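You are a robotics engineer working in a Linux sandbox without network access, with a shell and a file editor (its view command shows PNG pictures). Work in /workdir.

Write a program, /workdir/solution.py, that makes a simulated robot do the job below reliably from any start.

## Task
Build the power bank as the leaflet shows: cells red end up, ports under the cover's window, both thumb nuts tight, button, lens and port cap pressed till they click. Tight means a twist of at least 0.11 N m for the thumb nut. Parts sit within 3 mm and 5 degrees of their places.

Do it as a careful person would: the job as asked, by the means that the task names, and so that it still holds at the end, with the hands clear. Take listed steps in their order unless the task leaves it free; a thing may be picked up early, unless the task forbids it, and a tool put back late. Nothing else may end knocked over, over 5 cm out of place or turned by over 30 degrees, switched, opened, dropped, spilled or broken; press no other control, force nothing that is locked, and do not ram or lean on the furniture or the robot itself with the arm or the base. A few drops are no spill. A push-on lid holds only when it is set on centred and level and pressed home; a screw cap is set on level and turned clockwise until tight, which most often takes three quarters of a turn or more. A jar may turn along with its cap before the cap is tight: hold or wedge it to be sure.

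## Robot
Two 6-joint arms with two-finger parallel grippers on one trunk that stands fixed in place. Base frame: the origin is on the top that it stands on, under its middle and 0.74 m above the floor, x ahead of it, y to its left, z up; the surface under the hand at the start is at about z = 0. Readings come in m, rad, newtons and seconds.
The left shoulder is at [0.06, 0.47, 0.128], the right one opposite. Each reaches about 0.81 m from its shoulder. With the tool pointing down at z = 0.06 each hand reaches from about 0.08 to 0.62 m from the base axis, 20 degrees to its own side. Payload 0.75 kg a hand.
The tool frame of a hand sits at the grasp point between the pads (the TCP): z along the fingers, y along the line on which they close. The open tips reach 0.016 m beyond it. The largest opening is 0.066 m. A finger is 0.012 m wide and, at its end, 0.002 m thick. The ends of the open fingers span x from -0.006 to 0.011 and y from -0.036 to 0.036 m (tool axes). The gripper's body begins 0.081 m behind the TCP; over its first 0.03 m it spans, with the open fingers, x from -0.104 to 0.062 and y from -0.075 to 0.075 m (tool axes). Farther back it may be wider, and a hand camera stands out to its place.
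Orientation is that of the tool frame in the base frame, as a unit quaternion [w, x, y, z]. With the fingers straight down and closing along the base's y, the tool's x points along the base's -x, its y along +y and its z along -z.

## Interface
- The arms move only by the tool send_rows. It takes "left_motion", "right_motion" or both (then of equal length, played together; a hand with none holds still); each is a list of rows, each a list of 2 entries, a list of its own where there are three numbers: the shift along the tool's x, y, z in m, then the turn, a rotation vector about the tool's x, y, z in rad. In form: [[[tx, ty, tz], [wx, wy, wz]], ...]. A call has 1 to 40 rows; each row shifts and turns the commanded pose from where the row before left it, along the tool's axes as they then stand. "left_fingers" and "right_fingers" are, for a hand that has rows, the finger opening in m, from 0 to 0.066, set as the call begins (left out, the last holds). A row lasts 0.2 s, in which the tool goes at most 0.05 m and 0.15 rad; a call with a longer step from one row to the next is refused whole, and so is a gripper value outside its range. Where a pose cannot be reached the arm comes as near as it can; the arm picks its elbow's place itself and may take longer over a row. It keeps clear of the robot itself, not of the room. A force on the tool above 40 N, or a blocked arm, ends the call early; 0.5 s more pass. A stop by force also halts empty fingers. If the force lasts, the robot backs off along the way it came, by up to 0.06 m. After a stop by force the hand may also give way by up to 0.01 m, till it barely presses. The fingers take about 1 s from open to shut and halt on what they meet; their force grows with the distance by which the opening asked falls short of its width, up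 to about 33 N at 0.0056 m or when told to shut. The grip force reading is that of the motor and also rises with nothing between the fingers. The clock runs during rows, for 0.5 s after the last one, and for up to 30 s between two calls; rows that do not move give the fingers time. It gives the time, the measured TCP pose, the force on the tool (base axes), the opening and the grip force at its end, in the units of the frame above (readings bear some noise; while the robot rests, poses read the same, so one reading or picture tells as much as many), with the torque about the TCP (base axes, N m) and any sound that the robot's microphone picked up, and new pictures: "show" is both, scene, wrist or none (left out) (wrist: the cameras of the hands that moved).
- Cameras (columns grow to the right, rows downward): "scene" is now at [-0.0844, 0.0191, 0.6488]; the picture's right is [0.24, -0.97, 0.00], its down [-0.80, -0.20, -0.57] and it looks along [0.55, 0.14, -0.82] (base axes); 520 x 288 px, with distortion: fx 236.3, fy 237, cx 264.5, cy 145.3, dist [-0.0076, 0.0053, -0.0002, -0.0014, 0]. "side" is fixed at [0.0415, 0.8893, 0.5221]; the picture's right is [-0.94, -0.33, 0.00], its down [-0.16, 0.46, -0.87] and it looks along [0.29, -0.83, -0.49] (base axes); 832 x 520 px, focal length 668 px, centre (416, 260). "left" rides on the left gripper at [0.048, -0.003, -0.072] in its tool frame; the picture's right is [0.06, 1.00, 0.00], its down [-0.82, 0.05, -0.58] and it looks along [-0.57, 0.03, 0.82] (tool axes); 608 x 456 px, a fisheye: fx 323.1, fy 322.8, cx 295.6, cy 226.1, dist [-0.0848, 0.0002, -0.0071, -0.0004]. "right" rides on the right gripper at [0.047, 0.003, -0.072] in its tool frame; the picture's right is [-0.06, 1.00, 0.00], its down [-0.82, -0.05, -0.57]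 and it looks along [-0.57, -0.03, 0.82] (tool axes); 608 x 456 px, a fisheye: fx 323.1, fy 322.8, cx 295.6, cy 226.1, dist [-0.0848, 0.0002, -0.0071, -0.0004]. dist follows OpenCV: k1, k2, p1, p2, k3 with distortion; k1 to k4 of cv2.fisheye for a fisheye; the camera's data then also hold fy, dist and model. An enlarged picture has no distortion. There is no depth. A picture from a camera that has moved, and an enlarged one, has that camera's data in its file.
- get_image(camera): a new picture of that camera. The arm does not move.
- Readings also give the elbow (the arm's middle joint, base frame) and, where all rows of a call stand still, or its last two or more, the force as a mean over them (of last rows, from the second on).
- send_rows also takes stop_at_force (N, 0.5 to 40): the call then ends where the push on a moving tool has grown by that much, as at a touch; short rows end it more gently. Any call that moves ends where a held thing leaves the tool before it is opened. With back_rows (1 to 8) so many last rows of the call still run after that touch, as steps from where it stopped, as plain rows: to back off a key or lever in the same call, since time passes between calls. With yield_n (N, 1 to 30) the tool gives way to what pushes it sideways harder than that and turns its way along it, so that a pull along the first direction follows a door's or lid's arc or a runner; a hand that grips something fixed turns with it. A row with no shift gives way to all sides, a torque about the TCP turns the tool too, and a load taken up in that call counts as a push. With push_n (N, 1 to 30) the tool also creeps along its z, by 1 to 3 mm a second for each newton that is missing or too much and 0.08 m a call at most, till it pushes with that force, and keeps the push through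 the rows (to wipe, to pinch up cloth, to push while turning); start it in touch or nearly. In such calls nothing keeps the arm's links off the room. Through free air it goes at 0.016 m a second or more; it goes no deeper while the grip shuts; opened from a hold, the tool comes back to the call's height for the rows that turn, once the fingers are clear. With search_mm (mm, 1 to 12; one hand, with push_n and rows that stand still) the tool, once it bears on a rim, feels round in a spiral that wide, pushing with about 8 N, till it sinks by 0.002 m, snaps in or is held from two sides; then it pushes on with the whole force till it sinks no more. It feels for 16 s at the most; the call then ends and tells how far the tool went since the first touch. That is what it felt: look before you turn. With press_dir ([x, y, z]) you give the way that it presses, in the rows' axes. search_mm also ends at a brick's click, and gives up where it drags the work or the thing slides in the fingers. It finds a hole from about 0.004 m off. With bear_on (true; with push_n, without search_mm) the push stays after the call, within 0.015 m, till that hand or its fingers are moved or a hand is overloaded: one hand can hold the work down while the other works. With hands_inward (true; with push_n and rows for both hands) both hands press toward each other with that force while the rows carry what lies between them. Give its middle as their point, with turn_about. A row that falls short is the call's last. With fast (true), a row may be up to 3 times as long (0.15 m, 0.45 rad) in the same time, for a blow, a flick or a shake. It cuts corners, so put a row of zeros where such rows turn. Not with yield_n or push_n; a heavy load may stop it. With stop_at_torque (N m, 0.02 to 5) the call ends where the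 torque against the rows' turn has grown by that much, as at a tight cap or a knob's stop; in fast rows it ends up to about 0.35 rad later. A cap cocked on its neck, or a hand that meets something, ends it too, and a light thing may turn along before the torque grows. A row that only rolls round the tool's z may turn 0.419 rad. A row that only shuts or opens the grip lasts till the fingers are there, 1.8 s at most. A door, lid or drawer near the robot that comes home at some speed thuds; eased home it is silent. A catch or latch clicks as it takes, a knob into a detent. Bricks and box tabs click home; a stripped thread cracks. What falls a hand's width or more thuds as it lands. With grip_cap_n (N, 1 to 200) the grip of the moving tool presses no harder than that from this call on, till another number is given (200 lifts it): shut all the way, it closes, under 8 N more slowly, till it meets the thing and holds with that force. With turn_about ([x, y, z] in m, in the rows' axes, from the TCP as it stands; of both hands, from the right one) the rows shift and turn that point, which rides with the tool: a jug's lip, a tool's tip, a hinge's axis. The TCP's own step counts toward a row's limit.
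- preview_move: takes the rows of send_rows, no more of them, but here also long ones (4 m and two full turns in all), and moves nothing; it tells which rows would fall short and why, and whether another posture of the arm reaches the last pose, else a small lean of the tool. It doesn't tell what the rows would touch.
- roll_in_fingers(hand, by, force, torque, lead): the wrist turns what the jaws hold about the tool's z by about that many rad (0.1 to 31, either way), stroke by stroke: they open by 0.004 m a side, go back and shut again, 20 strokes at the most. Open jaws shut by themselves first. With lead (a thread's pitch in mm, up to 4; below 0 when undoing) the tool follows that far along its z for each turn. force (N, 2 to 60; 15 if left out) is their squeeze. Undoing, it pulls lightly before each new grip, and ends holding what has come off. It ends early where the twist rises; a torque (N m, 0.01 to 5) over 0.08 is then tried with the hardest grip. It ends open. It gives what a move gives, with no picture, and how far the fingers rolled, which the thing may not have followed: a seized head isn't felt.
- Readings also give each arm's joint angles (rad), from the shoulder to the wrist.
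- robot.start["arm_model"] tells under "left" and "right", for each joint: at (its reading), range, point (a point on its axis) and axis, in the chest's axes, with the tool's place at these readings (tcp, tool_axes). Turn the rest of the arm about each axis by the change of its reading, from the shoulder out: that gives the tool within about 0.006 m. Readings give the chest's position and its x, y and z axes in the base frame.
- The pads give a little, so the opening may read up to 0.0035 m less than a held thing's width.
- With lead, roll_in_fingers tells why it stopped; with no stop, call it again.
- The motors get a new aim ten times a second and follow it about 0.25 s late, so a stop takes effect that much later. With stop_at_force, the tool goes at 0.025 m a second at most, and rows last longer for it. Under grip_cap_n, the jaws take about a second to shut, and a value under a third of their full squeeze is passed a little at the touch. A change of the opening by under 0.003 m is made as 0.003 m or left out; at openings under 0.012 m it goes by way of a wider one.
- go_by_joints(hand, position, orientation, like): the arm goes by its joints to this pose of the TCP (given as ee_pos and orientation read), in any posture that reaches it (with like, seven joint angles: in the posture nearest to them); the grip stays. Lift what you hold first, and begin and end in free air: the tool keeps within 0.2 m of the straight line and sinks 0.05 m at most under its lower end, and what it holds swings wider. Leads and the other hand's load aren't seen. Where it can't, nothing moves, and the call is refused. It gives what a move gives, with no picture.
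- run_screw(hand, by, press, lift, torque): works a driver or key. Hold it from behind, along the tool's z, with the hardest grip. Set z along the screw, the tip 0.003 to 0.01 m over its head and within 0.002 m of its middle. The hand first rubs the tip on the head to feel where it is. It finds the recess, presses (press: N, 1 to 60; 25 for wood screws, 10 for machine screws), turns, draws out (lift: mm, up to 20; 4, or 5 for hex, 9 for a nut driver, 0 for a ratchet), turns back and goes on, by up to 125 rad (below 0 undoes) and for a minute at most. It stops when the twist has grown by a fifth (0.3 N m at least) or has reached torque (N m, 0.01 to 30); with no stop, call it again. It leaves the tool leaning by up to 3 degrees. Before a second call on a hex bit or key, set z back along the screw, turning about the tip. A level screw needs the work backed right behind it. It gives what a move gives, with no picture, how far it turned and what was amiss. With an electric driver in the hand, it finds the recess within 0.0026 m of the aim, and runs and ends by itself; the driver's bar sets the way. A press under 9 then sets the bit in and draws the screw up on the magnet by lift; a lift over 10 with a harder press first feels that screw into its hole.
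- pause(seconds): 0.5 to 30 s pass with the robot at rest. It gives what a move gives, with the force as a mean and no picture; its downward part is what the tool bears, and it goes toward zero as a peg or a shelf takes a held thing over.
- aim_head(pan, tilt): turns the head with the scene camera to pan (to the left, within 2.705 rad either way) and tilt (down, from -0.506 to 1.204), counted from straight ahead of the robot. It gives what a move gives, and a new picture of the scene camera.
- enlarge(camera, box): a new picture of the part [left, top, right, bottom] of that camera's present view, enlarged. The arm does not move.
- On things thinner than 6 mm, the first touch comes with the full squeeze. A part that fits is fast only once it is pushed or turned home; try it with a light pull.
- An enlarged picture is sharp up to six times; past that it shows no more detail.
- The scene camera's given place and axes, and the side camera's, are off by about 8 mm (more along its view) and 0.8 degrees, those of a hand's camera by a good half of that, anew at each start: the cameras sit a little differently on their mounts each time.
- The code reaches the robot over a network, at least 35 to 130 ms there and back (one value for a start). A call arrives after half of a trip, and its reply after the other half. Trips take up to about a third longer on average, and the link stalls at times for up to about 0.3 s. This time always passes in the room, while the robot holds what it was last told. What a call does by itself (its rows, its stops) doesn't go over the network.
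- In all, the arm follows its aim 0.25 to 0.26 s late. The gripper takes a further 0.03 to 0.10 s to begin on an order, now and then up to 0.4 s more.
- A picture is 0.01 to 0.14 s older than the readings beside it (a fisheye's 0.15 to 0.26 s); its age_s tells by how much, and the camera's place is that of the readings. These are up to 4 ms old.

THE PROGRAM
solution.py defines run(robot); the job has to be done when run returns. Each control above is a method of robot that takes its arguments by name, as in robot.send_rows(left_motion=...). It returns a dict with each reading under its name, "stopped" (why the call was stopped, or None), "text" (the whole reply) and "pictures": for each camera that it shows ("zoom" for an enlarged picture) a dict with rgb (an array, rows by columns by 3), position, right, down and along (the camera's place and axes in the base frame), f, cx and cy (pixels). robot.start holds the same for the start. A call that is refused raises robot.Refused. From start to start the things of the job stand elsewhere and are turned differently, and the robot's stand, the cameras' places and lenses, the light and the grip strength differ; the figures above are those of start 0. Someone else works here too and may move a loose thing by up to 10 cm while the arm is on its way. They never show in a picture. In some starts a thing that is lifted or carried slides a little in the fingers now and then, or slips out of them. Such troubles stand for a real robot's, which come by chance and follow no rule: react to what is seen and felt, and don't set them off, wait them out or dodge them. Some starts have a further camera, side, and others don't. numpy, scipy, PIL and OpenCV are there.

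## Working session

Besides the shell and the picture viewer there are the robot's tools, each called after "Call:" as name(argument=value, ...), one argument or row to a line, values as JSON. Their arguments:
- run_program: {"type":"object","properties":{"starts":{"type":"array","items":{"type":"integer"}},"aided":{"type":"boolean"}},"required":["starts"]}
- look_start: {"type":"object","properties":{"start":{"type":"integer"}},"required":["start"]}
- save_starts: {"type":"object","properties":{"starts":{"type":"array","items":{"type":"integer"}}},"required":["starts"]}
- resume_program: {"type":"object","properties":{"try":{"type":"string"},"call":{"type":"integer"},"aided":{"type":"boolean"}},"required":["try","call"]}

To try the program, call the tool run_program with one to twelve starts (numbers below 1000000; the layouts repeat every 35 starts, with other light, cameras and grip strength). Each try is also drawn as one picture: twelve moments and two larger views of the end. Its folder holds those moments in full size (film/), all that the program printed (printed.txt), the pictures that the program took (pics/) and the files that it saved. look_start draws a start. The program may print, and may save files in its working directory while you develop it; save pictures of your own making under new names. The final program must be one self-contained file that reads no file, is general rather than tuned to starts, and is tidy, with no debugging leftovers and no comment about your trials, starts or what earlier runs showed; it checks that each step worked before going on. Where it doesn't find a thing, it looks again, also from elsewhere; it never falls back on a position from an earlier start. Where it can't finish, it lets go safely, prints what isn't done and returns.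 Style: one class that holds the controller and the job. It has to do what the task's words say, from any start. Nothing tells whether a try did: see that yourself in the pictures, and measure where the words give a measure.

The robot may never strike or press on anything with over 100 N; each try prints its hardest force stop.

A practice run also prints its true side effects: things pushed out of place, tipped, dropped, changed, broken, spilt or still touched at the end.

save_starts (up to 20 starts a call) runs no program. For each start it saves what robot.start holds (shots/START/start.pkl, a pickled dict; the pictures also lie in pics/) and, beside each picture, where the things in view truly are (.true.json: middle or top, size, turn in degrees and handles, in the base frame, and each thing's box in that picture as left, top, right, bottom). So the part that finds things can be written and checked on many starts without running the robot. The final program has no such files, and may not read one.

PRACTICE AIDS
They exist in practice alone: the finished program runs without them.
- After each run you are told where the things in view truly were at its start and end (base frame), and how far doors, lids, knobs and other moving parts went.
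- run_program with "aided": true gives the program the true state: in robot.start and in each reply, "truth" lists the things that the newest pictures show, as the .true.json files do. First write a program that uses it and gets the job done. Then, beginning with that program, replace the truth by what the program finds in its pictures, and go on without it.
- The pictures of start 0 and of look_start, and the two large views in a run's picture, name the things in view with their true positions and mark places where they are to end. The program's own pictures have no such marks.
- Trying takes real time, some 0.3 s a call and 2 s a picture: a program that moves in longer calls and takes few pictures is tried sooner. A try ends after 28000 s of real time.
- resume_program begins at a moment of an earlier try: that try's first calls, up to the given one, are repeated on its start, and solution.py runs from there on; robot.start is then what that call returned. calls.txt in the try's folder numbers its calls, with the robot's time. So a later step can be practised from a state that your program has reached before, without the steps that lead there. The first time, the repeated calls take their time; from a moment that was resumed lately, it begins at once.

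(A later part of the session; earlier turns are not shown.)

```bash
cd /workdir; python3 dev/lint.py solution.py; sed -n 420,860p solution.py
```

```text
unused method __init__
unused global run
Counter({120: 7})
['shifted', 'inverse', 'turn_of', 'yaw_of', 'tilt_of', 'between', 'carried', 'conceal', 'given_pose', 'sample', 'in_sight', 'edge_rows', 'rectangle', 'cylinder', 'grid', 'cage_edges', 'cell_edges', 'plate_edges', 'spacer_edges', 'board_edges', 'case_edges', 'cover_edges', 'nut_edges', 'cap_edges', 'button_edges', 'lens_edges', 'border_edges', 'standing', 'toppled', 'middle_of', 'floor_under', 'hole_guide', 'rod_guide', 'cover_guide', 'same_place', 'run', '__init__', 'picture', 'lift', 'fingers', 'model', 'model']
[]

def mosaic(views, places):
    """The colours of places, mostly from the nearest and steepest views, and which of the places are in sight."""
    total, weights = 0.0, 0.0
    for view in views:
        spots, ray = pixels(view, places), view.pose[:3, 3] - places
        weight = in_sight(view, spots) * (ray @ view.pose[:3, 2] < 0) * (ray[..., 2] / (ray ** 2).sum(2)) ** 3
        total, weights = total + weight[..., None] * sample(view.smooth, spots), weights + weight
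    return total / (weights[..., None] + 1e-9), weights > 0


def matches(views, model, rests, floor, count):
    """Tries a model, in each of its resting poses, all over the floor (a grid of places) and gives
    the best matches of its outline, as seen from above, with the mosaic at the outline's height."""
    grain, margin, size = floor[1, 0, 0] - floor[0, 0, 0], 55, floor.shape[:2]
    gradients, rises = {}, {}
    best, chosen = np.zeros(size, np.float32), np.zeros(size, int)
    for index, rest in enumerate(rests):
        edges = placed(rest, model(carried(inverse(rest), UP)))
        edges = edges[np.abs(edges[:, 5]) < 0.7]
        edges = edges[::1 + len(edges) // 130]
        level = round(np.median(edges[:, 2]) / (4 * MM))
        if level not in gradients:
            colours, shown = mosaic(views, floor + 4 * MM * level * UP)
            inside = cv2.erode(shown.astype(np.uint8), np.ones((3, 3)))[..., None]
            gradients[level] = [slope * inside for slope in np.gradient(colours, axis=(0, 1))]
        score = np.zeros(size, np.float32)
        normals = np.cross(edges[:, 3:6], UP)
        normals *= np.sign((normals * edges[:, 6:9]).sum(1, keepdims=True))
        headings = np.round(np.arctan2(normals[:, 1], normals[:, 0]) / (np.pi / 8)) % 16 * np.pi / 8
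        for (i, j), heading, colour in zip(np.round(edges[:, :2] / grain).astype(int) + margin, headings, edges[:, 9:]):
            key = level, heading, tuple(colour)
            if key not in rises:
                rise = (np.cos(heading) * gradients[level][0] + np.sin(heading) * gradients[level][1]) @ colour
                rises[key] = np.pad(np.tanh(rise / 12).astype(np.float32), margin)
            score += rises[key][i:i + size[0], j:j + size[1]]
        score /= len(edges)
        chosen[score > best] = index
        best = np.maximum(best, score)
    peaks = np.argwhere((best == cv2.dilate(best, np.ones((9, 9)))) & (best > 0.1))
    peaks = peaks[np.argsort(-best[tuple(peaks.T)])[:count]]
    return [(best[i, j], shifted(rests[chosen[i, j]], *floor[i, j])) for i, j in peaks]

# ---------------------------------------------------------------- the kit
# A part's frame lies in the middle of its underside, with z up and y along its length.

MAT_LOW, MAT_HIGH, MAT_TOP = np.array([0.208, -0.140]), np.array([0.478, 0.480]), 0.008
BASE = np.array([0.308, 0.170, 0.016])            # the middle of the base plate's top
RODS = ((0, 0.052), (0, -0.052))                  # from the middle of any part of the stack
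ROD_TOP = 0.1235
HOLES = [(x * 0.0106, y * 0.0106) for x in (1, -1) for y in (-3, -1, 1, 3)]
WINDOW, BUTTON_POST, LENS_POST = (0, 0.018), (0, -0.012), (0, -0.030)
PORTS = ((0, 0.0261), (0, 0.0101))
RESTS = {"plate": (0.251, 0.010, 0.020), "board": (0.331, 0.010, 0.020), "cover": (0.418, 0.010, 0.020)}
SOCKETS = [(x, y) for x in (0.248, 0.300) for y in (0.29, 0.34, 0.39, 0.44)]
PINS = [(x, -0.092) for x in (0.243, 0.288, 0.333, 0.378)]
LEANS = (0, 8, -8, 16, -16, 24, -24)              # of the hand on a part, in degrees
ALONG = (0, 0.018, -0.018, 0.032, -0.032)         # where a flat part may be held to get it out of a tight place
FALLEN = 20 * DEG                                 # the tilt from which a part no longer counts as standing


def bore(radius, height, eye, end, centre=(0, 0)):
    """The mouth of a bore in a part's top (end 1) or underside (end -1), if the eye sees it well."""
    steep = end * (eye[2] - height) > 0.35 * np.hypot(*eye[:2])
    return rim(circle(radius, 16, centre), height, -BRIGHT)[:16 * steep]


def cage_edges(eye):
    mouths = [bore(9.4 * MM, (20 + 20 * end) * MM, eye, end, hole) for hole in HOLES for end in (1, -1)]
    return np.vstack([block(23 * MM, 44 * MM, 0, 40 * MM, REDDER, eye), *mouths])


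def cell_edges(eye):
    top, not_grey, not_red = 64.4 * MM, (0.6, -0.35, -0.8), (-0.2, -0.1, 1.0)
    edges = [cylinder(9.15 * MM, 0, top, GREEN, eye, 1 * MM)]
    if eye[2] - top > 0.2 * np.hypot(*eye[:2]):
        edges += [rim(circle(7 * MM), top, not_grey), silhouette(circle(3.65 * MM, 16), top, 65 * MM, -RED, eye)]
    if -eye[2] > 0.2 * np.hypot(*eye[:2]):
        edges.append(rim(circle(6.7 * MM, 16), 0, not_red))
    return np.vstack(edges)


def plate_edges(eye):
    return np.vstack([silhouette(rectangle(22 * MM, 57 * MM), 0, 4 * MM, WARM, eye)]
                     + [rim(rectangle(4.1 * MM, 38.15 * MM, centre=(x, 0)), 4 * MM, -WARM) for x in (-0.0106, 0.0106)]
                     + [rim(circle(2.45 * MM, 10, rod), 4 * MM, -REDDER) for rod in RODS])


def spacer_edges(eye):
    ends = [bore(2.23 * MM, (6 + 5 * end) * MM, eye, end) for end in (1, -1)]
    return np.vstack([cylinder(6.03 * MM, 0, 12.05 * MM, REDDER, eye, 0.55 * MM), *ends])


def board_edges(eye):
    chips = (((14.1, -7.2), (5.4, 5.4), 5.6), ((0.2, -12.3), (3.9, 3.9), 7.2), ((-13.7, -23.3), (4.05, 5.05), 2.6))
    return np.vstack([silhouette(rectangle(*np.multiply(half, MM), 1.3 * MM, np.multiply(centre, MM)),
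                                 1.6 * MM, top * MM, BLACK, eye) for centre, half, top in chips]
                     + [rim(rectangle(7.1 * MM, 2.7 * MM, 1.3 * MM, port), 11.5 * MM, REDDER) for port in PORTS]
                     + [rim(circle(2.45 * MM, 12, rod), 1.6 * MM, -BRIGHT) for rod in RODS])


def case_edges(eye):
    mouths = [rim(rectangle(27 * MM, 59 * MM, corner=3 * MM), end, -REDDER)
              for end in (0, 92 * MM) if (eye[2] - end) * (end - MM) > 0]
    return np.vstack([block(29 * MM, 61 * MM, 0, 92 * MM, WARM, eye, 3 * MM), *mouths])


def cover_edges(eye):
    return np.vstack([silhouette(rectangle(29 * MM, 61 * MM, corner=2 * MM), 0, 5 * MM, BLACK, eye, 1.2 * MM),
                      cylinder(3.05 * MM, 5.2 * MM, 10.5 * MM, BRIGHT, eye, 0.2 * MM, BUTTON_POST),
                      cylinder(4.5 * MM, 5.2 * MM, 10.5 * MM, BRIGHT, eye, 0.2 * MM, LENS_POST)])


def nut_edges(eye):
    return np.vstack([clear_of(cylinder(8.9 * MM, 3 * MM, 13 * MM, WARM, eye, 0.3 * MM), eye, 5.5 * MM, 0, 3 * MM),
                      clear_of(cylinder(5.5 * MM, 0, 3 * MM, WARM, eye, 0.2 * MM), eye, 9 * MM, 3 * MM, 13 * MM),
                      bore(2.28 * MM, 13 * MM, eye, 1), bore(2.28 * MM, 0, eye, -1)])


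def cap_edges(eye):
    rib, grey = rectangle(5.9 * MM, 11.7 * MM, 2 * MM, corner=2 * MM), np.array([1.0, 0.0, -0.4])
    flange = silhouette(rectangle(11.5 * MM, 17.9 * MM, 1.5 * MM), 4.1 * MM, 6.2 * MM, grey, eye, 0.6 * MM)
    foot = rim(rib, 6.2 * MM, -BRIGHT)
    return np.vstack([past(flange, eye, 6.4 * MM, 12.2 * MM, 15.8 * MM),
                      past(silhouette(rib, 6 * MM, 15.8 * MM, grey, eye, 1 * MM), eye, 12 * MM, 18.4 * MM, 6.2 * MM),
                      foot[((foot[:, :3] - eye) * foot[:, 6:9]).sum(1) > 0.3 * eye[2]]])


def button_edges(eye):
    return np.vstack([cylinder(6.45 * MM, 0, 12.15 * MM, RED, eye, 1.1 * MM), bore(3.2 * MM, 0.7 * MM, eye, -1)])


def lens_edges(eye):
    return np.vstack([cylinder(7.95 * MM, 0, 12.15 * MM, WARM, eye, 1 * MM), bore(4.7 * MM, 0.7 * MM, eye, -1)])


def rod_edges(eye, rods=RODS):
    """The threaded ends of the rods, with their round tips, in the base's frame."""
    edges, angles = [], np.linspace(0.05, 0.95, 12)[:, None] * np.pi
    for rod in rods:
        middle = np.array([*rod, ROD_TOP - BASE[2] - 2 * MM])
        sight = (middle - eye) / np.linalg.norm(middle - eye)
        across = np.cross(sight, UP) / np.hypot(*sight[:2])
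        outward = np.cos(angles) * across + np.sin(angles) * np.cross(across, sight)
        edges += [edge_rows(middle + 2 * MM * outward, np.cross(sight, outward), -outward, BRIGHT),
                  flanks(2 * MM, middle[2] - 9 * MM, middle[2], BRIGHT, eye, 6, rod)]
    return np.vstack(edges)


def leaflet_edges(_):
    """The middle of the line on which the leaflet stands."""
    return edge_rows(np.outer(np.linspace(-0.15, 0.15, 30), (0, 1, 0)), (0, 1, 0), (0.47, 0, 0.88), REDDER)


def border_edges(eye):
    middle, half = (MAT_LOW + MAT_HIGH) / 2, (MAT_HIGH - MAT_LOW) / 2
    border = silhouette(rectangle(*half, 8 * MM, middle, 15 * MM), 0, MAT_TOP, -GREEN, eye, 2 * MM)
    border[border[:, 6] > 0.5, 9:] = (-0.4, -0.5, 0.9)
    return border


def mat_edges(eye):
    """What lies fixed on the mat before the work begins: its border, the base's contacts and rods, the plate."""
    dots = np.vstack([rim(circle(5.1 * MM, 12, hole), 0, BRIGHT) for hole in HOLES])
    base = [dots[np.abs(dots[:, 7]) < 0.8]] + [flanks(2 * MM, 0.03, 0.1, WARM, eye - BASE, 16, rod) for rod in RODS]
    return np.vstack([border_edges(eye), placed(frame(BASE), np.vstack(base)),
                      placed(frame(RESTS["plate"]), plate_edges(eye - RESTS["plate"]))])


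def skin(outline, bottom, top, spacing=4 * MM):
    """Points on the sides of an upright prism."""
    heights = np.linspace(bottom, top, int((top - bottom) / spacing) + 2)
    return np.vstack([outline[0] + height * UP for height in heights])


def grip(width, height, angle, along=0.0, pad=PAD, yaw=-90, across=0.0):
    """The hand's pose on a part, closing along the part's x and leaning from its z by an angle, and its cost."""
    pose = tool_pose((across, along, height), yaw * DEG, angle * DEG) @ frame(-np.array(pad))
    cost = 0.03 * abs(along) + 0.2 * (pad[2] - PAD[2]) + 0.3 * abs(pad[0] - PAD[0])
    return SimpleNamespace(pose=pose, width=width, cost=cost)


def kind(name, edges, size, height, width=None, turns=None, hue=None, slack=0, leans=LEANS):
    """A kind of part. Size is a diameter and a height, or three lengths, in mm. The fingers take it at height and
    span width there. Turns is how many times round it looks the same, hue its shares of red, green and blue,
    and slack how far from its middle it may be held."""
    size, round_part = np.array(size) * MM, len(size) == 2
    outline = circle(size[0] / 2, 20) if round_part else rectangle(*size[:2] / 2, corner=0)
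    flips = [frame((0, 0, size[-1]), (0, np.pi, 0))] * (edges in (cage_edges, spacer_edges, case_edges))
    turns, width = turns or (24 if round_part else 2), width * MM if width else size[0]
    return SimpleNamespace(
        name=name, edges=edges, round=round_part, height=size[-1], half=size[[0, -2]] / 2, hue=hue,
        width=width, turns=turns, skin=skin(outline, 0, size[-1]),
        alike=[flip @ frame(turn=(0, 0, 2 * np.pi * turn / turns))
               for flip in [np.eye(4)] + flips for turn in range(turns)],
        grips=[grip(width, (height + (height > 5) * abs(lean) / 16) * MM, lean, along * MM, yaw=yaw)
               for along in sorted({0, slack, -slack}) for lean in leans for yaw in (-90, 90)[:1 + (turns == 1)]]
        + [grip(width, height * MM, 0, pad=PAD + (aside, 0, 0)) for aside in (-2.5 * MM, 2.5 * MM) if round_part])


CAGE = kind("cage", cage_edges, (46, 88, 40), 32, slack=21)
CELL = kind("cell", cell_edges, (18.3, 65), 59, hue=(23, 47, 29), leans=(0, 8, 16, 24))      # to see its side
PLATE = kind("plate", plate_edges, (44, 114, 4), 2)
SPACER = kind("spacer", spacer_edges, (12, 12), 7.5, hue=(33, 33, 33))
BOARD = kind("board", board_edges, (44, 114, 1.6), 0.8, turns=1)
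CASE = kind("case", case_edges, (58, 122, 92), 82, slack=25)
COVER = kind("cover", cover_edges, (58, 122, 5), 2.5, turns=1)
NUT = kind("thumb nut", nut_edges, (18, 13), 9, hue=(46, 38, 15))
CAP = kind("port cap", cap_edges, (23, 36, 16), 13, width=12, hue=(29, 32, 38))
BUTTON = kind("button", button_edges, (13, 12), 7.5, hue=(60, 20, 20))
LENS = kind("lens", lens_edges, (16, 12), 7.5, hue=(42, 39, 18))
NUT.skin = np.vstack([skin(circle(5.5 * MM, 20), 0, 0)[:20], skin(circle(9 * MM, 20), 3 * MM, NUT.height)])
FLAT, BOXES = (COVER, PLATE, BOARD), (CAGE, CASE)

# Further grips, to get a part out of a tight place: along the cap's rib, on the cover's posts and the board's ports,
# and on a flat part with the very tips. A nut is turned on the axis of the wrist.
CAP.grips += [grip(24 * MM, (13 + abs(lean) / 16) * MM, lean, yaw=0) for lean in LEANS]
COVER.grips += [grip(25.5 * MM, (11.2 + abs(lean) / 16) * MM, lean, -21.7 * MM, yaw=yaw)
                for lean in LEANS[:5] for yaw in (0, 180)]
BOARD.grips += [grip(21.4 * MM, 10 * MM, lean, 18.1 * MM, yaw=yaw) for lean in LEANS for yaw in (0, 180)]
for flat in FLAT:
    flat.grips += [grip(flat.width, 0.4 * flat.height, 0, along, (PAD[0], 0, 0.0162 - 0.4 * flat.height), yaw)
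                   for along in ALONG for yaw in (-90, 90)]
SCREWING = grip(NUT.width, 10.5 * MM, 0, pad=PAD * UP)


def resting(kind, yaw, tilt=0, lift=0.0):
    """A part's pose with its middle over the origin and its lowest point at the lift. Angles are in degrees."""
    pose = frame(turn=(0, 0, yaw * DEG)) @ frame(turn=(tilt * DEG, 0, 0)) @ frame(-kind.height / 2 * UP)
    return shifted(pose, z=lift - carried(pose, kind.skin)[:, 2].min())


def standing(kind, lifts=(0.0,)):
    yaws = range(0, 360 // kind.turns, 15 if kind.round else 4)
    return [resting(kind, yaw, 0, lift) for lift in lifts for yaw in yaws]


def toppled(kind, tilt=90, spacing=30, lift=0.0):
    return [resting(kind, yaw, tilt, lift) for yaw in range(0, 360, spacing)]


def on_its_side(kind, tilt=90, yaws=range(0, 180, 9)):
    """The poses of a box that has tipped over its long edge."""
    tipped = frame(turn=(0, tilt * DEG, 0)) @ frame(-kind.height / 2 * UP)
    return [frame(-carried(tipped, kind.skin)[:, 2].min() * UP, (0, 0, yaw * DEG)) @ tipped for yaw in yaws]


def middle_of(kind, pose):
    return carried(pose, kind.height / 2 * UP)


def turning_grips(kind, angles, anywhere=False):
    """Grips across a round part that does not stand, some with the very ends of the fingers. It is taken at its
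    waist to stand it up (a cell near its red end), and anywhere to shift it."""
    waists = (8 * MM if kind is NUT else kind.height / 2) + np.array((0, 3, -3) if anywhere else [0]) * MM
    reaches = (0.011, 0.014, 0.0165)
    if kind is CELL:
        waists, reaches = (0.033, 0.02, 0.046, 0.006, 0.059) if anywhere else [0.046], (0.011, 0.0135)
    grips = [grip(kind.width, waist, way * angle, pad=(PAD[0], 0, reach))
             for waist in waists for angle in angles for way in (1, -1) for reach in reaches]
    for each in grips:
        each.cost += 0.03 * abs(carried(each.pose, PAD)[2] - waists[0])
    return grips


def grips_for(kind, pose):
    """The grips on a part as it lies. A fallen case is taken by the wall in its mouth, a cage by its faces."""
    if tilt_of(pose) < FALLEN or kind in FLAT or kind is CAP:
        return kind.grips
    if kind.round:
        return turning_grips(kind, (90,), anywhere=True)
    if kind is CASE:
        return [grip(2 * MM, 83 * MM, way * angle, wall * MM, yaw=0, across=way * 12 * MM)
                for angle in (30, 38) for way in (1, -1) for wall in (60, -60)]
    grips = [grip(kind.height, 38 * MM, lean, along * MM) for lean in LEANS[:5] for along in (0, 21, -21)]
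    for each in grips:
        each.pose = inverse(on_its_side(kind)[0]) @ each.pose
    return grips


def aslant(kind, pose):
    """The slant of a flat part that lies with one edge on something, and grips that reach down to its low edge."""
    slant = frame(turn=turn_of(frame(turn=(0, 0, -yaw_of(pose))) @ pose))
    low, high = np.percentile(carried(slant, kind.skin), (0, 100), axis=0)
    slant = shifted(slant, *-(low + high)[:2] / 2, -low[2])
    grips = [grip(high[0] - low[0], 0, lean, along, yaw=yaw) for lean in LEANS for along in ALONG for yaw in (-90, 90)]
    for each in grips:
        each.pose = inverse(slant) @ shifted(each.pose, z=-carried(each.pose, FINGER_CORNERS)[:, 2].min())
    return slant, grips


# A cell's tilts, with the lift of its lowest point: it may lean in a socket, or lie on one or on two.
CELL_SLANTS = ((15, 0.004), (30, 0.008), (45, 0.011), (70, 0), (90, 0), (90, 0.015), (110, 0))

# What is sought, from large to small: a kind, the ways it may rest, its hue, and whether it takes a close look.
SOUGHT = ([(CASE, standing(CASE), None, False), (CASE, on_its_side(CASE), None, True),
           (CAGE, standing(CAGE), None, False), (CAGE, on_its_side(CAGE), None, True)]
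          + [(kind, standing(kind, (0.012, 0.0)), None, False) for kind in FLAT]
          + [(CELL, standing(CELL), None, False), (CELL, toppled(CELL, 90, 6)[:30], CELL.hue, True),
             (CELL, toppled(CELL, 28, 15, 0.008), CELL.hue, True), (CAP, standing(CAP)[::2], CAP.hue, True)]
          + [(kind, standing(kind) + toppled(kind), kind.hue, True) for kind in (BUTTON, LENS, NUT, SPACER)])

# What stands on the mat for good: the rods, the base in its nest, the sockets, rests and pins, and the mat's edge.
# Beside it: the phones and their cables.
FIXTURES = np.vstack(
    [skin(circle(2 * MM, 6, BASE[:2] + rod), BASE[2], ROD_TOP) for rod in RODS]
    + [skin(rectangle(0.04, 0.072, centre=BASE[:2]), MAT_TOP, 0.02)]
    + [skin(circle(0.012, 20, socket), MAT_TOP, 0.024, 0.01) for socket in SOCKETS]
    + [skin(rectangle(0.013, 0.003, centre=(x, y + end)), MAT_TOP, z)
       for x, y, z in RESTS.values() for end in (-0.034, 0.034)]
    + [skin(circle(2 * MM, 6, pin), MAT_TOP, 0.017) for pin in PINS]
    + [rectangle(*(MAT_HIGH - MAT_LOW) / 2 - inset, 2 * MM, (MAT_HIGH + MAT_LOW) / 2)[0] + (MAT_TOP - drop) * UP
       for inset, drop in ((0, 2 * MM), (2 * MM, 0))]
    + [skin(rectangle(0.09, 0.04, 0.004, (0.525, -0.209)), 0.004, 0.024, 0.006),
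       skin(rectangle(0.093, 0.036, 0.004, (0.293, -0.214)), 0.003, 0.005)])
LETTERING = skin(rectangle(0.006, 0.08, centre=(0.22, 0.17)), MAT_TOP, MAT_TOP)
ARM_FOOT = np.vstack([skin(circle(0.1, 90), 0.004, 0.02, 0.01), skin(circle(0.06, 50), 0.02, 0.15, 0.01)])


def floor_under(points):
    return MAT_TOP * np.all((points[..., :2] > MAT_LOW) & (points[..., :2] < MAT_HIGH), axis=-1)


def before_leaflet(foot, points):
    """How far points are at least in front of the leaflet, which leans back from its foot, or to its right."""
    return np.maximum(carried(inverse(foot), points) @ (-0.88, 0, 0.38), -0.1 - points[:, 1])


def settled(kind, pose):
    """The pose, put level and down on the floor where it is nearly so."""
    tilt, level = tilt_of(pose) / DEG, 90 * round(tilt_of(pose) / DEG / 90)
    if tilt > 2.5 and not kind.round:
        return pose
    if abs(tilt - level) < 7:
        tilt = level
    rest = resting(kind, (np.arctan2(pose[0, 2], -pose[1, 2]) if kind.round else yaw_of(pose)) / DEG, tilt)
    place = np.subtract(*(carried(each, 0.8 * kind.height * UP) for each in (pose, rest)))
    place[2] = next((floor for floor in (0, MAT_TOP) if abs(place[2] - floor) < 2.5 * MM), place[2])
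    return shifted(rest, *place)


def stage(kind, place, height, entry, guide=None, drop=0, crowd=0):
    """A step of the leaflet. Heights are in mm over the base plate: that of the part's underside at the end, and
    where it first meets its guide. Guide gives the edges, in the base's frame, that show past the held part.
    A part with a drop is let go that much above its seat, where the fingers have no room. Crowd is how far
    its neighbours rise above the entry, and bite how far it has to sink to count as in."""
    bite = 4.5 if kind is CELL else 0.4 * min(entry - height, 8)
    return SimpleNamespace(kind=kind, seat=frame((*place, height * MM)), entry=(entry - height) * MM, guide=guide,
                           drop=drop * MM, crowd=crowd * MM, bite=bite * MM)


def hole_guide(hole):
    return lambda eye: rim(circle(9.4 * MM, 40, hole), 40 * MM, -BRIGHT)


def rod_guide(rod):
    return lambda eye: rod_edges(eye, [rod])


def cover_guide(eye):
    return placed(frame(92 * MM * UP), cover_edges(eye - 92 * MM * UP))


STAGES = ([stage(CAGE, (0, 0), 0, 5)]
          + [stage(CELL, hole, 0, 40, hole_guide(hole), drop=12, crowd=25) for hole in HOLES]
          + [stage(PLATE, (0, 0), 65, 107.5)]
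          + [stage(SPACER, rod, 69, 107.5, rod_guide(rod)) for rod in RODS]
          + [stage(BOARD, (0, 0), 81, 107.5), stage(CASE, (0, 0), 0, 82.5), stage(COVER, (0, 0), 92, 107.5, drop=7.5)]
          + [stage(NUT, rod, 97, 107.5, rod_guide(rod), drop=5) for rod in RODS]
          + [stage(BUTTON, BUTTON_POST, 97, 103, cover_guide), stage(LENS, LENS_POST, 97, 103, cover_guide, crowd=7),
             stage(CAP, WINDOW, 93, 97, cover_guide, crowd=13)])
SNAPPING = (BUTTON, LENS, CAP)


# ---------------------------------------------------------------- telling the parts


def same_place(part, kind, pose, tolerance):
    return np.linalg.norm((middle_of(part.kind, part.pose) - middle_of(kind, pose))[:2]) < tolerance


def loose_part(kind, found):
    """The part that a fit shows, if the fit is good."""
    return SimpleNamespace(kind=kind, pose=settled(kind, found.pose), sure=True) if found.share > 0.52 else None


def likeness(views, kind, pose, hue):
    """How well the colour of a part's upper side agrees with a hue, from 0 to 1."""
    points = carried(pose, kind.skin)
    points = points[points[:, 2] > min(points[:, 2].max() - 2 * MM, points[:, 2].min() + 0.03)]
    colour = np.median(mosaic(views, 0.35 * points.mean(0) + 0.65 * points[None])[0][0], axis=0)
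    return np.exp(-np.sum((100 * colour / (colour.sum() + 1) - hue) ** 2) / 150)


def candidates(views, kind, rests, hue, floor, count):
    """The likeliest poses for so many parts of a kind, with a few to spare."""
    if not count:
        return []
    rated = [(score * (likeness(views, kind, pose, hue) if hue else 1), pose)
             for score, pose in matches(views, kind.edges, rests, floor, 30 if hue else count + 2)]
    rated.sort(key=lambda entry: -entry[0])
    return [pose for score, pose in rated[:count + 3] if score > (0.35 if hue else 0.25)]


def refit(views, kind, pose):
    """Rates a pose by each view on its own, since the views disagree by what the arm's calibration misses."""
    fits = [fit([view], kind.edges, pose, (0.001, 0.001, 0.0002, 0.01, 0.01, 0.04), 1.5 * MM) for view in views]
    return SimpleNamespace(pose=pose, share=np.mean([each.share for each in fits]),
                           lead=sum(each.lead for each in fits))


def ways_to_rest(kind, pose):
    """The ways in which a part may rest if it is seen at about this pose."""
    if kind is CELL:
        heading = np.arctan2(pose[0, 2], -pose[1, 2]) / DEG
        slanted = [resting(kind, heading + turn, *slant) for turn in (0, 180) for slant in CELL_SLANTS]
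        return standing(kind) + slanted + [resting(kind, 0, 180)]
    if kind.round:
        upside_down = [] if kind is SPACER else [resting(kind, 0, 180)]
        return standing(kind) + toppled(kind) + upside_down + (toppled(kind, 43, 45) if kind is NUT else [])
    upright = [resting(kind, yaw_of(pose) / DEG + turn) for turn in (-8, 0, 8)]
    return upright + (on_its_side(kind) if kind in BOXES else [])


def identify(views, kind, pose):
    """Tries the ways in which a part, or one of a like colour, may rest at about this pose, and gives the best."""
    guesses, middle, doubt = [], middle_of(kind, pose), 0.04 if kind in BOXES else 0.016 if kind is CELL else 0.006
    floors = {float(floor_under(middle + 0.008 * side)) for side in AROUND}
    spread = (0.003, 0.003, 0.0015, 0.06, 0.06, 0.2)
    for each in (NUT, LENS) if kind is NUT or kind is LENS else (kind,):
        for rest in ways_to_rest(each, pose):
            for floor in floors:
                for start in scan(views[0], each.edges, [shifted(rest, *middle[:2], floor)], doubt, 1):
                    guesses.append((each, fit(views, each.edges, start, spread, doubt / 4)))
    guesses.sort(key=lambda guess: -guess[1].lead)
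    guesses = [(each, refit(views, each, settled(each, found.pose))) for each, found in guesses[:10]]
    guesses.sort(key=lambda guess: -guess[1].lead)
    return loose_part(*guesses[0]) if guesses else None

# ---------------------------------------------------------------- the job
```

```bash
cd /workdir; sed -n 860,1290p solution.py
```

```text
# An arm's calibration: joint offsets, the place and turn of its foot, those of its camera's mount.
CALIBRATION_SPREAD = np.r_[[0.008] * 3, [0.04] * 3, [0.012, 0.012, 0.005], [0.008, 0.008, 0.015],
                           [0.004] * 3, [0.008] * 3]
VIEW_NOISE = np.r_[[0.13 * MM] * 3, [0.0005] * 3]
TRAVEL = 0.19                                     # a tool height above everything on the mat
# Tool poses that show each hand camera the mat: the place, then yaw, lean and tip in degrees.
CALIBRATION_POSES = {
    "left": (((0.31, 0.14, 0.21), 0, -12, 0), ((0.29, 0.15, 0.19), -45, 0, 0), ((0.308, 0.17, 0.17), -90, 0, 0),
             ((0.29, 0.20, 0.18), -90, 25, 0), ((0.30, 0.06, 0.17), -90, 5, 0), ((0.308, 0.10, 0.18), -90, -25, 0),
             ((0.22, 0.14, 0.18), -90, 0, 25), ((0.37, 0.16, 0.18), -90, 0, -25), ((0.30, 0.28, 0.18), -90, -8, 0),
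             ((0.308, 0.18, 0.18), 60, -8, 0), ((0.33, 0.27, 0.21), 0, -15, 0)),
    "right": (((0.30, -0.05, 0.20), 0, -12, 0), ((0.26, -0.07, 0.17), 45, 0, 0), ((0.26, -0.11, 0.16), 90, 15, 0),
              ((0.26, -0.03, 0.16), 90, -15, 0), ((0.32, -0.06, 0.16), 90, 0, 22), ((0.19, -0.05, 0.16), 70, 0, -22),
              ((0.22, -0.05, 0.14), 10, 10, 0))}
# Rounds of looks over the table: the arm, the tool's place, its yaw and its leans.
SWEEPS = ([("left", (0.32, y, 0.2), 0, (-24, -4, 16)) for y in (0.48, 0.29, 0.09)]
          + [("right", (0.32, -0.12, 0.2), 0, (-24, -4, 16))],
          [("left", (x, y, 0.21), -90, (-20, 15))
           for x, y in ((0.39, 0.2), (0.39, 0.45), (0.22, 0.5), (0.19, 0.25), (0.27, 0.05))]
          + [("right", (x, -0.12, 0.2), 90, (-20, 15)) for x in (0.2, 0.38)])
OVERVIEWS = (((-0.005, 0, 0.16), 0, 24), ((0, 0.01, 0.17), -90, 5))      # of the stack: from the base plate, yaw, lean
PARK = (0.33, 0.42, 0.24)                         # from the robot's base, to the arm's own side
# Offsets at which a part is lowered again if it does not go in.
SEEK = np.array([(0, 0), (0, 0), (1, 0), (-1, 0), (0, 1), (0, -1)]) * 1.2 * MM
# How a part may have slid in the fingers, and by how many degrees it may have swung.
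SLIDES = MM * np.array([(0, 0, -3), (0, 0, -6), (0, 0, -9), (3, 0, -2), (-3, 0, -2),
                        (0, 3, -2), (0, -3, -2), (0, 0, 3)])
SWINGS = (4, 9, 15, 21, 27, 33, 39, 45)
SHAKE = np.outer((11, -9, 7, -5, 3, 0), (0, 0, 0, 1, 1, 1)) / 1000                 # leaves the wrist amid its friction
STIRS = (0.01, 0.018, 0.026)                      # rad, by which the wrist circles a part that rests on its guide
STROKE = (2.7, -2.3)                              # the last joint's angles between which it turns a nut
STIFFNESS = 260                                   # N m/rad, of shoulder and elbow
PUSHES = ((14, 21, 27, 32, 42), (21, 32, 50), (26, 55))      # N, for the first, second and third try
CASE_SQUEEZE = 15                                 # N, across its thin walls
TIGHT = 0.11                                      # N m
ROOMY = 1 * MM                                    # the rating of a grip that is good enough
LEVEL = 8 * DEG                                   # the tilt up to which a part stays as it is put down
NEXT_TO = 0.13                                    # how near a part may be to be in the way of another
GAPE, RELEASE = 5 * MM, 3 * MM                    # how far each finger stands off a part before and after a grip
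NARROW = 2.5 * MM                                 # and before a grip in a tight place


class Unfinished(Exception):
    """A step that could not be done."""


class Mishap(Exception):
    """Something went wrong that another try can put right."""


class PowerBankBuilder:
    """Calibrates the arms, then fetches and fits the parts in the leaflet's order."""

    def __init__(self, robot):
        self.robot = robot
        self.left, self.right = self.arms = [
            SimpleNamespace(name=name, side=side, foot=np.eye(4), mount=None, calibration=np.zeros(18), sightings=[],
                            q=None, aim=None, way=np.zeros(6), trim=np.zeros((2, 6)), adrift=False, unanchored=0,
                            rested=True, width=OPEN, plan=None, held=None, grip_width=0.0, barred=[])
            for name, side in (("left", 1), ("right", -1))]
        self.parts, self.fitted, self.base, self.clicks = [], [], frame(BASE), 0
        self.leaflet = frame((MAT_HIGH[0] + 0.015, 0, 0))      # till it is measured, as near as it could stand
        self.read(robot.start)
        for arm in self.arms:
            arm.mount = inverse(forward(arm.side, arm.q)) @ given_pose(self.picture(arm.name))
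            self.lose_aim(arm)

    # ---- readings and moves

    def read(self, reply):
        """Takes in a reply. The joint angles are refined by the finer reading of the tool's pose."""
        for arm in self.arms:
            q = np.delete(reply[arm.name + "_joint angles"], 2)
            told = frame(reply[arm.name + "_ee_pos"])
            told[:3, :3] = Rotation.from_quat(np.roll(reply[arm.name + "_orientation"], -1)).as_matrix()
            pose, slope = slopes(lambda joints: forward(arm.side, joints), q)
            weighted = slope.T * np.r_[[1e8] * 3, [1e6] * 3]
            arm.q = q + np.linalg.solve(weighted @ slope + 2e6 * np.eye(6), weighted @ gap(pose, told))
            arm.width = reply[arm.name + "_grip_width"]
        self.clicks += any(word in str(reply.get("heard")) for word in ("snap", "click"))
        return reply

    def tool(self, arm, q=None, calibration=None):
        """The tool's true pose on the mat."""
        c = arm.calibration if calibration is None else calibration
        return frame(c[6:9], c[9:12]) @ arm.foot @ forward(arm.side, (arm.q if q is None else q) + c[:6])

    def mount(self, arm, calibration=None):
        """The camera's true pose on the tool."""
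        c = arm.calibration if calibration is None else calibration
        return frame(c[12:15], c[15:]) @ arm.mount

    def joints(self, arm, pose):
        """The joint readings at which the tool truly has this pose."""
        c = arm.calibration
        return joints_for(arm.side, inverse(frame(c[6:9], c[9:12]) @ arm.foot) @ pose) - c[:6]

    def reaches(self, arm, pose):
        """Whether the joints allow a pose, with the elbow well bent and the arm clear of the trunk."""
        q = self.joints(arm, pose)
        wrist, *hand = carried(inverse(arm.foot) @ pose, [(0, 0, -HAND), (-0.1, 0, -0.1), (0.06, 0, -0.1)])
        from_trunk = np.hypot(*np.r_[hand, np.linspace(wrist, SHOULDER * (1, arm.side, 1), 12)].T[:2])
        within_limits = np.all(q > JOINT_LOW) and np.all(q < JOINT_HIGH)
        return bool(within_limits and q[2] + arm.calibration[2] > 0.4 and from_trunk.min() > 0.105)

    def send(self, arm, aims, fingers=None, **options):
        """Runs the arm through these joint aims, one row each."""
        rows, pose = [], forward(arm.side, arm.aim)
        for aim in aims:
            target = forward(arm.side, aim)
            change = step(pose, target)
            turn = 0.41 if np.abs(change[:5]).max() < 1e-9 else 0.145
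            count = int(max(np.linalg.norm(change[:3]) / 0.048, np.linalg.norm(change[3:]) / turn)) + 1
            stops = [between(pose, target, part / count) for part in range(count + 1)]
            rows += [step(a, b).round(9).reshape(2, 3).tolist() for a, b in zip(stops, stops[1:])]
            pose, arm.aim = target, aim
        if fingers is not None:
            options[arm.name + "_fingers"] = float(fingers) if fingers < OPEN - LEAST_CHANGE else OPEN
        arm.rested, arm.unanchored = False, arm.unanchored + 1
        for first in range(0, len(rows), 40):
            reply = self.read(self.robot.send_rows(**{arm.name + "_motion": rows[first:first + 40]}, **options))
            if reply["stopped"] or "out of reach" in reply["text"]:
                self.lose_aim(arm)
                break
        if arm.held is not None and (arm.width < 0.5 * arm.grip_width or "left the tool" in str(reply["stopped"])):
            arm.held = None
            raise Mishap("it slipped out of the fingers")
        return reply

    def lose_aim(self, arm):
        """After a move that the robot steered itself, its aim is known only to be near the tool."""
        arm.aim, arm.way, arm.adrift = arm.q.copy(), np.zeros(6), True

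    def lag(self, arm, q):
        """How far the aim has to lead the joints: by their friction and load, and by what earlier moves missed."""
        return friction_lag(arm.side, q, arm.way) + arm.trim[0] + arm.way * arm.trim[1]

    def follow(self, arm, path, free=True, **options):
        """Runs the arm through these joint angles, aiming ahead of them by what friction holds back."""
        aims, last = [], arm.q
        for q in path:
            moved = np.abs(q - last) > 0.0015
            arm.way = np.where(moved, np.sign(q - last), arm.way)
            last = np.where(moved, q, last)
            aims.append(q + self.lag(arm, q))
        moved = np.abs(path[-1] - arm.q) > 0.01
        reply = self.send(arm, aims, **options)
        if free and not arm.adrift and not reply["stopped"]:
            arm.trim += np.array([np.ones(6), arm.way]) * moved * np.clip(path[-1] - arm.q, -0.006, 0.006) * 0.08
        return reply

    def move(self, arm, *poses, pace=0.04, **options):
        """Moves the tool in straight lines through the poses, by pace a row, and eases into the last."""
        path, start = [], self.tool(arm)
        for pose in poses:
            change = gap(start, pose)
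            swing = np.abs(self.joints(arm, pose) - self.joints(arm, start)).max()
            count = int(max(np.linalg.norm(change[:3]) / pace, max(swing, np.linalg.norm(change[3:])) / 0.13)) + 1
            parts = np.arange(1, count + 1) / count
            if pose is poses[-1] and np.linalg.norm(change[:3]) / count > 0.012:
                parts = np.r_[parts[:-1], 1 - 0.3 / count, 1]
            path += [self.joints(arm, self.blend(arm, start, pose, part)) for part in parts]
            start = pose
        return self.follow(arm, path, **options)

    def blend(self, arm, start, end, part):
        """A pose on the way; the wrist turns the way round that its joints allow."""
        first, last = self.joints(arm, start), self.joints(arm, end)
        if np.abs(last - first)[3:].max() < 0.5:
            return between(start, end, part)
        pose = self.tool(arm, first + part * (last - first))
        pose[:3, 3] = start[:3, 3] + part * (end[:3, 3] - start[:3, 3])
        return self.within_reach(arm, pose)

    def anchor(self, arm):
        """In free air, makes the robot's aim a known one again; it creeps a little with every call."""
        aim = arm.q + self.lag(arm, arm.q)
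        pose = forward(arm.side, aim)
        try:
            self.read(self.robot.go_by_joints(
                hand=arm.name, position=pose[:3, 3].tolist(), like=np.insert(arm.q, 2, 0).tolist(),
                orientation=np.roll(Rotation.from_matrix(pose[:3, :3]).as_quat(), 1).tolist()))
            arm.aim, arm.adrift, arm.unanchored = aim, False, 0
        except self.robot.Refused:
            pass

    # ---- pictures

    def picture(self, camera, box=None):
        if box is None:
            return self.robot.get_image(camera=camera)["pictures"][camera]
        return self.robot.enlarge(camera=camera, box=[int(side) for side in box])["pictures"]["zoom"]

    def look(self, arm, box=None):
        """A view of the hand's camera once the arm is at rest, with the fingers masked out."""
        if not arm.rested:
            self.read(self.robot.pause(seconds=0.5))
            arm.rested = True
        mount = self.mount(arm)
        holding = arm.held is not None
        fingers = [carried(inverse(mount), corners) for corners in finger_points(arm.width + holding * 1.5 * MM)]
        view = make_view(self.picture(arm.name, box), self.tool(arm) @ mount, fingers)
        view.any_step = 0.5 * holding
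        return view

    def close_look(self, arm, wide, points):
        """An enlarged view of the points."""
        spots = pixels(wide, points)
        size = np.array(wide.clear.shape[::-1])
        side = np.clip(np.ptp(spots, axis=0).max() + 24, 104, size[1])
        corner = np.clip((spots.min(0) + spots.max(0) - side) / 2, 0, size - side)
        view = self.look(arm, np.r_[corner, corner + side])
        view.centre += 0.5 * view.focal / wide.focal
        return view

    # ---- calibration

    def find_mat(self):
        """Places the mat roughly from the head camera, by its blue and its orange plate."""
        picture = self.picture("scene")
        view, grain, low = make_view(picture, given_pose(picture)), 4 * MM, np.array([-0.05, -0.6])
        colours, shown = mosaic([view], grid(low, (0.75, 0.9), grain, MAT_TOP))
        red, green, blue = np.moveaxis(colours / (colours.sum(2, keepdims=True) + 30), 2, 0)
        evidence = np.where(blue - np.maximum(green, red + 0.06) > 0.04, 1.0, -0.6 * (colours.sum(2) > 170)) * shown
        size = np.round((MAT_HIGH - MAT_LOW) / grain).astype(int)
        best = (0, None)
        for yaw in np.arange(-20, 21, 2) * DEG:
            template = np.zeros(size + 50, np.float32)
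            corners = carried(frame(turn=(0, 0, yaw)), [(x, y, 0) for x, y in ((1, 1), (1, -1), (-1, -1), (-1, 1))]
                              * np.r_[size / 2, 0])[:, :2] + (size + 49) / 2
            cv2.fillConvexPoly(template, np.round(corners[:, ::-1]).astype(np.int32), 1)
            score = cv2.matchTemplate(evidence.astype(np.float32), template, cv2.TM_CCORR) / template.sum()
            if score.max() > best[0]:
                middle = low + (np.array(np.unravel_index(score.argmax(), score.shape)) + (size + 49) / 2) * grain
                best = score.max(), frame((*middle, 0), (0, 0, yaw)) @ frame((*(MAT_LOW + MAT_HIGH) / -2, 0))
        if best[0] < 0.15:
            return False
        guesses = [fit([view], mat_edges, pose, (0.02, 0.02, 0.001, 0.002, 0.002, 0.05), 8 * MM)
                   for pose in scan(view, mat_edges, [best[1]], 0.03)]
        mat = max(guesses, key=lambda guess: guess.share).pose
        for arm in self.arms:
            arm.foot = inverse(frame((*mat[:2, 3], 0), (0, 0, yaw_of(mat))))
        return True

    def solve_calibration(self, arm):
        """Fits the arm's calibration to all its sightings of the mat and gives its covariance."""
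        for _ in range(2):
            information = np.diag(CALIBRATION_SPREAD ** -2)
            pull = -information @ arm.calibration
            for q, camera, weight in arm.sightings:
                pose, slope = slopes(lambda c: self.tool(arm, q, c) @ self.mount(arm, c), arm.calibration)
                miss = gap(pose, camera)
                weight = weight / (1 + miss @ weight @ miss / 30) if len(arm.sightings) > 3 else weight
                information += slope.T @ weight @ slope
                pull += slope.T @ weight @ miss
            arm.calibration = arm.calibration + np.linalg.solve(information, pull)
        return np.linalg.inv(information)

    def sight_mat(self, arm, covariance):
        """Measures the camera's pose against the mat and adds it to the arm's sightings, if the fit is good."""
        view = self.look(arm)
        slope = slopes(lambda c: self.tool(arm, None, c) @ self.mount(arm, c), arm.calibration)[1]
        spread = np.sqrt(np.diag(slope @ covariance @ slope.T)) + VIEW_NOISE
        doubt = 2 * (spread[:3].max() + 0.25 * spread[3:].max())
        pivot = frame((*view.pose[:2, 3], 0))
        starts = [pivot]

        def model(eye):
            return placed(inverse(pivot), mat_edges(eye + pivot[:3, 3]))

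        if doubt > 5 * MM:
            turns = [pivot @ frame(turn=(0, 0, yaw)) for yaw in np.array((0, -1.2, 1.2)) * spread[5]]
            starts = scan(view, model, turns, min(doubt, 0.045), 6)
        fits = [fit([view], model, start, (0.02,) * 3 + (0.06,) * 3, min(doubt + 2 * MM, 7 * MM)) for start in starts]
        found = max(fits, key=lambda guess: guess.share * guess.count, default=None)
        if found is None or found.share < 0.5:
            return False
        camera = pivot @ inverse(found.pose) @ view.pose
        lever = np.eye(6)
        lever[:3, 3:] = np.cross(camera[:3, 3] - pivot[:3, 3], np.eye(3))
        scatter = lever @ np.linalg.inv(found.information + np.eye(6)) @ lever.T + np.diag(VIEW_NOISE ** 2)
        arm.sightings.append((arm.q, camera, np.linalg.inv(scatter)))
        return True

    def within_reach(self, arm, pose):
        """The pose, drawn toward the shoulder as far as needed."""
        toward = carried(arm.foot, SHOULDER * (1, arm.side, 1))[:2] - pose[:2, 3]
        for part in np.arange(0, 0.5, 0.01):
            if self.reaches(arm, shifted(pose, *(toward * part))):
                break
        return shifted(pose, *(toward * part))

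    def park(self, arm):
        """Takes the hand up and to its own side."""
        pose = arm.foot @ tool_pose(np.multiply(PARK, (1, arm.side, 1)), 0)
        if np.linalg.norm(gap(self.tool(arm), pose)[:2]) > 0.05:
            self.hop(arm, pose)

    def column(self, arm, pose, height):
        """Poses that rise from a pose to a height, as straight up as the arm's reach allows."""
        rise = height - pose[2, 3]
        count = int(rise / 0.05) + 1 if rise > 0.01 else 0
        poses = [self.within_reach(arm, shifted(pose, z=rise * (index + 1) / count)) for index in range(count)]
        return poses[-1:] if count and np.allclose(poses[-1][:2, 3], pose[:2, 3]) else poses

    def hop(self, arm, pose, height=TRAVEL, **options):
        """Goes to a pose by way of a safe height."""
        if arm.adrift or arm.unanchored > 25:
            rise = self.column(arm, self.tool(arm), height)
            if rise:
                self.move(arm, *rise)
            self.anchor(arm)
        up, down = self.column(arm, self.tool(arm), height), self.column(arm, pose, height)[::-1]
        return self.move(arm, *up, *down, pose, **options)

    def travel(self, arm, pose, height=TRAVEL, **options):
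        """The same, with the other arm out of the way."""
        self.park(self.left if arm is self.right else self.right)
        return self.hop(arm, pose, height, **options)

    def calibrate(self, arm):
        """Shows the camera the mat from all sides."""
        covariance = np.diag(CALIBRATION_SPREAD ** 2)
        for place, *angles in CALIBRATION_POSES[arm.name] * 2:
            if len(arm.sightings) == len(CALIBRATION_POSES[arm.name]):
                break
            self.travel(arm, self.within_reach(arm, tool_pose(place, *np.radians(angles))), height=0.14)
            if self.sight_mat(arm, covariance):
                covariance = self.solve_calibration(arm)
        if len(arm.sightings) < 5:
            raise Unfinished(f"the {arm.name} hand's camera does not find the mat")

    # ---- finding the parts

    def obstacles(self, near=None, without=()):
        """Points on all that stands on the table, or on what is near a pose."""
        points = np.vstack([FIXTURES] + [carried(arm.foot, ARM_FOOT + SHOULDER * (1, arm.side, 0)) for arm in self.arms]
                           + [carried(part.pose, part.kind.skin) for part in self.parts + self.fitted
                              if not any(part is other for other in without)])
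        if near is None:
            return points
        return points[np.linalg.norm(points[:, :2] - near[:2, 3], axis=1) < 0.18 + points[:, 2]]

    def missing(self, kind):
        """How many parts of a kind are still to be found."""
        return sum(stage.kind is kind for stage in STAGES) - sum(part.kind is kind for part in self.parts + self.fitted)

    def vacant(self, kind, pose):
        """Whether a part of this kind is still to be found, and none is known at this place."""
        return self.missing(kind) and not any(same_place(part, kind, pose, 0.01) for part in self.parts)

    def sweep(self, looks):
        """The views of one round of looks."""
        views = []
        for name, place, yaw, leans in looks:
            arm = getattr(self, name)
            for lean in leans:
                self.travel(arm, self.within_reach(arm, tool_pose(place, yaw * DEG, lean * DEG)), fingers=OPEN)
                views.append(self.look(arm))
        return views

    def take_bearings(self, views):
        """Follows the mat, should that have been pushed, and measures where the leaflet stands."""
        mat = fit(views, border_edges, np.eye(4), (0.01, 0.01, 1e-4, 1e-4, 1e-4, 0.03), 10 * MM)
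        corners = np.c_[(MAT_LOW, MAT_HIGH), (0, 0)]
        if mat.share > 0.5 and np.abs(carried(mat.pose, corners) - corners).max() > 1.5 * MM:
            for arm in self.arms:
                arm.foot = inverse(mat.pose) @ arm.foot
            for view in views:
                view.pose = inverse(mat.pose) @ view.pose
        feet = [fit(views, leaflet_edges, frame((x, 0.15, 0)), (0.01, 1e-4, 1e-4, 1e-4, 1e-4, 0.05), 10 * MM)
                for x in np.arange(0.5, 0.56, 0.01)]
        foot = max(feet, key=lambda guess: guess.share)
        if foot.share > 0.6:
            self.leaflet = foot.pose

    def survey(self, sweeps):
        """Finds the loose parts afresh. What is found is masked out before smaller things are sought."""
        views = [view for looks in sweeps for view in self.sweep(looks)]
        self.take_bearings(views)
        floor = grid((0.08, -0.28), (0.55, 0.61), 1.5 * MM)
        floor[..., 2] = floor_under(floor)
        conceal(views, carried(self.base, skin(rectangle(0.03, 0.062), 0, 0)))
        for part in self.fitted:
            conceal(views, carried(part.pose, part.kind.skin))
        known, self.parts = [part for part in self.parts if part.sure], []
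        for kind, rests, hue, closely in SOUGHT:
            for pose in candidates(views, kind, rests, hue, floor, self.missing(kind)):
                if self.vacant(kind, pose):
                    if closely:
                        unmoved = [part for part in known if part.kind is kind and same_place(part, kind, pose, 0.003)]
                        part = unmoved[0] if unmoved else self.examine(kind, pose)
                    else:
                        spread = (0.003, 0.003, 0.004, 0.02, 0.02, 0.05)
                        part = loose_part(kind, fit(views, kind.edges, pose, spread, 2.5 * MM))
                    if part and self.vacant(part.kind, part.pose):
                        self.parts.append(part)
                        conceal(views, carried(part.pose, part.kind.skin))

    def viewpoints(self, middle, headings):
        """Rated poses of either hand that show its camera a place, with nothing in between."""
        points = self.obstacles(frame(middle))
        others = points[np.linalg.norm(points - middle, axis=1) > 0.016]
        others = others[others[:, 2] > middle[2] + 0.008]
        for arm in self.arms:
            for heading in headings:
                for distance in (0.18, 0.24):
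                    pose = tool_pose((0, 0, 0), heading, -4 * DEG)
                    sight = (pose @ arm.mount)[:3, :3] @ (0, 0.12, 1)
                    pose[:3, 3] = middle - distance * sight - (pose @ arm.mount)[:3, 3]
                    room = self.room(arm, pose, OPEN, 0, points)
                    clear = np.linalg.norm(np.cross(others - middle, sight), axis=1).min(initial=0.014)
                    if room > 2 * MM:
                        rating = room + clear - 0.02 * distance
                        yield SimpleNamespace(arm=arm, pose=pose, heading=heading, rating=rating)

    def examine(self, kind, pose):
        """Looks at a small or fallen part closely from two sides, and gives it as it truly lies, if it is there."""
        middle, views = middle_of(kind, pose), []
        first = np.arctan2(pose[1, 2], pose[0, 2])
        options = list(self.viewpoints(middle, first + np.arange(0, 2 * np.pi, np.pi / 4)))
        pairs = [(a.rating + b.rating + 0.002 * abs(np.cos(a.heading - first)), a, b) for a in options for b in options
                 if a.arm is b.arm and 1 < (a.heading - b.heading) % (2 * np.pi) < 2.5]
        bounds = middle + (kind.half[1] + kind.height / 2) * AROUND
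        for option in max(pairs, key=lambda pair: pair[0], default=())[1:]:
            self.travel(option.arm, option.pose, fingers=OPEN)
            views.append(self.close_look(option.arm, self.look(option.arm), bounds))
        for part in self.parts + self.fitted:
            points = carried(part.pose, part.kind.skin)
            conceal(views, points[points[:, 2] > middle[2] + 0.012])
```

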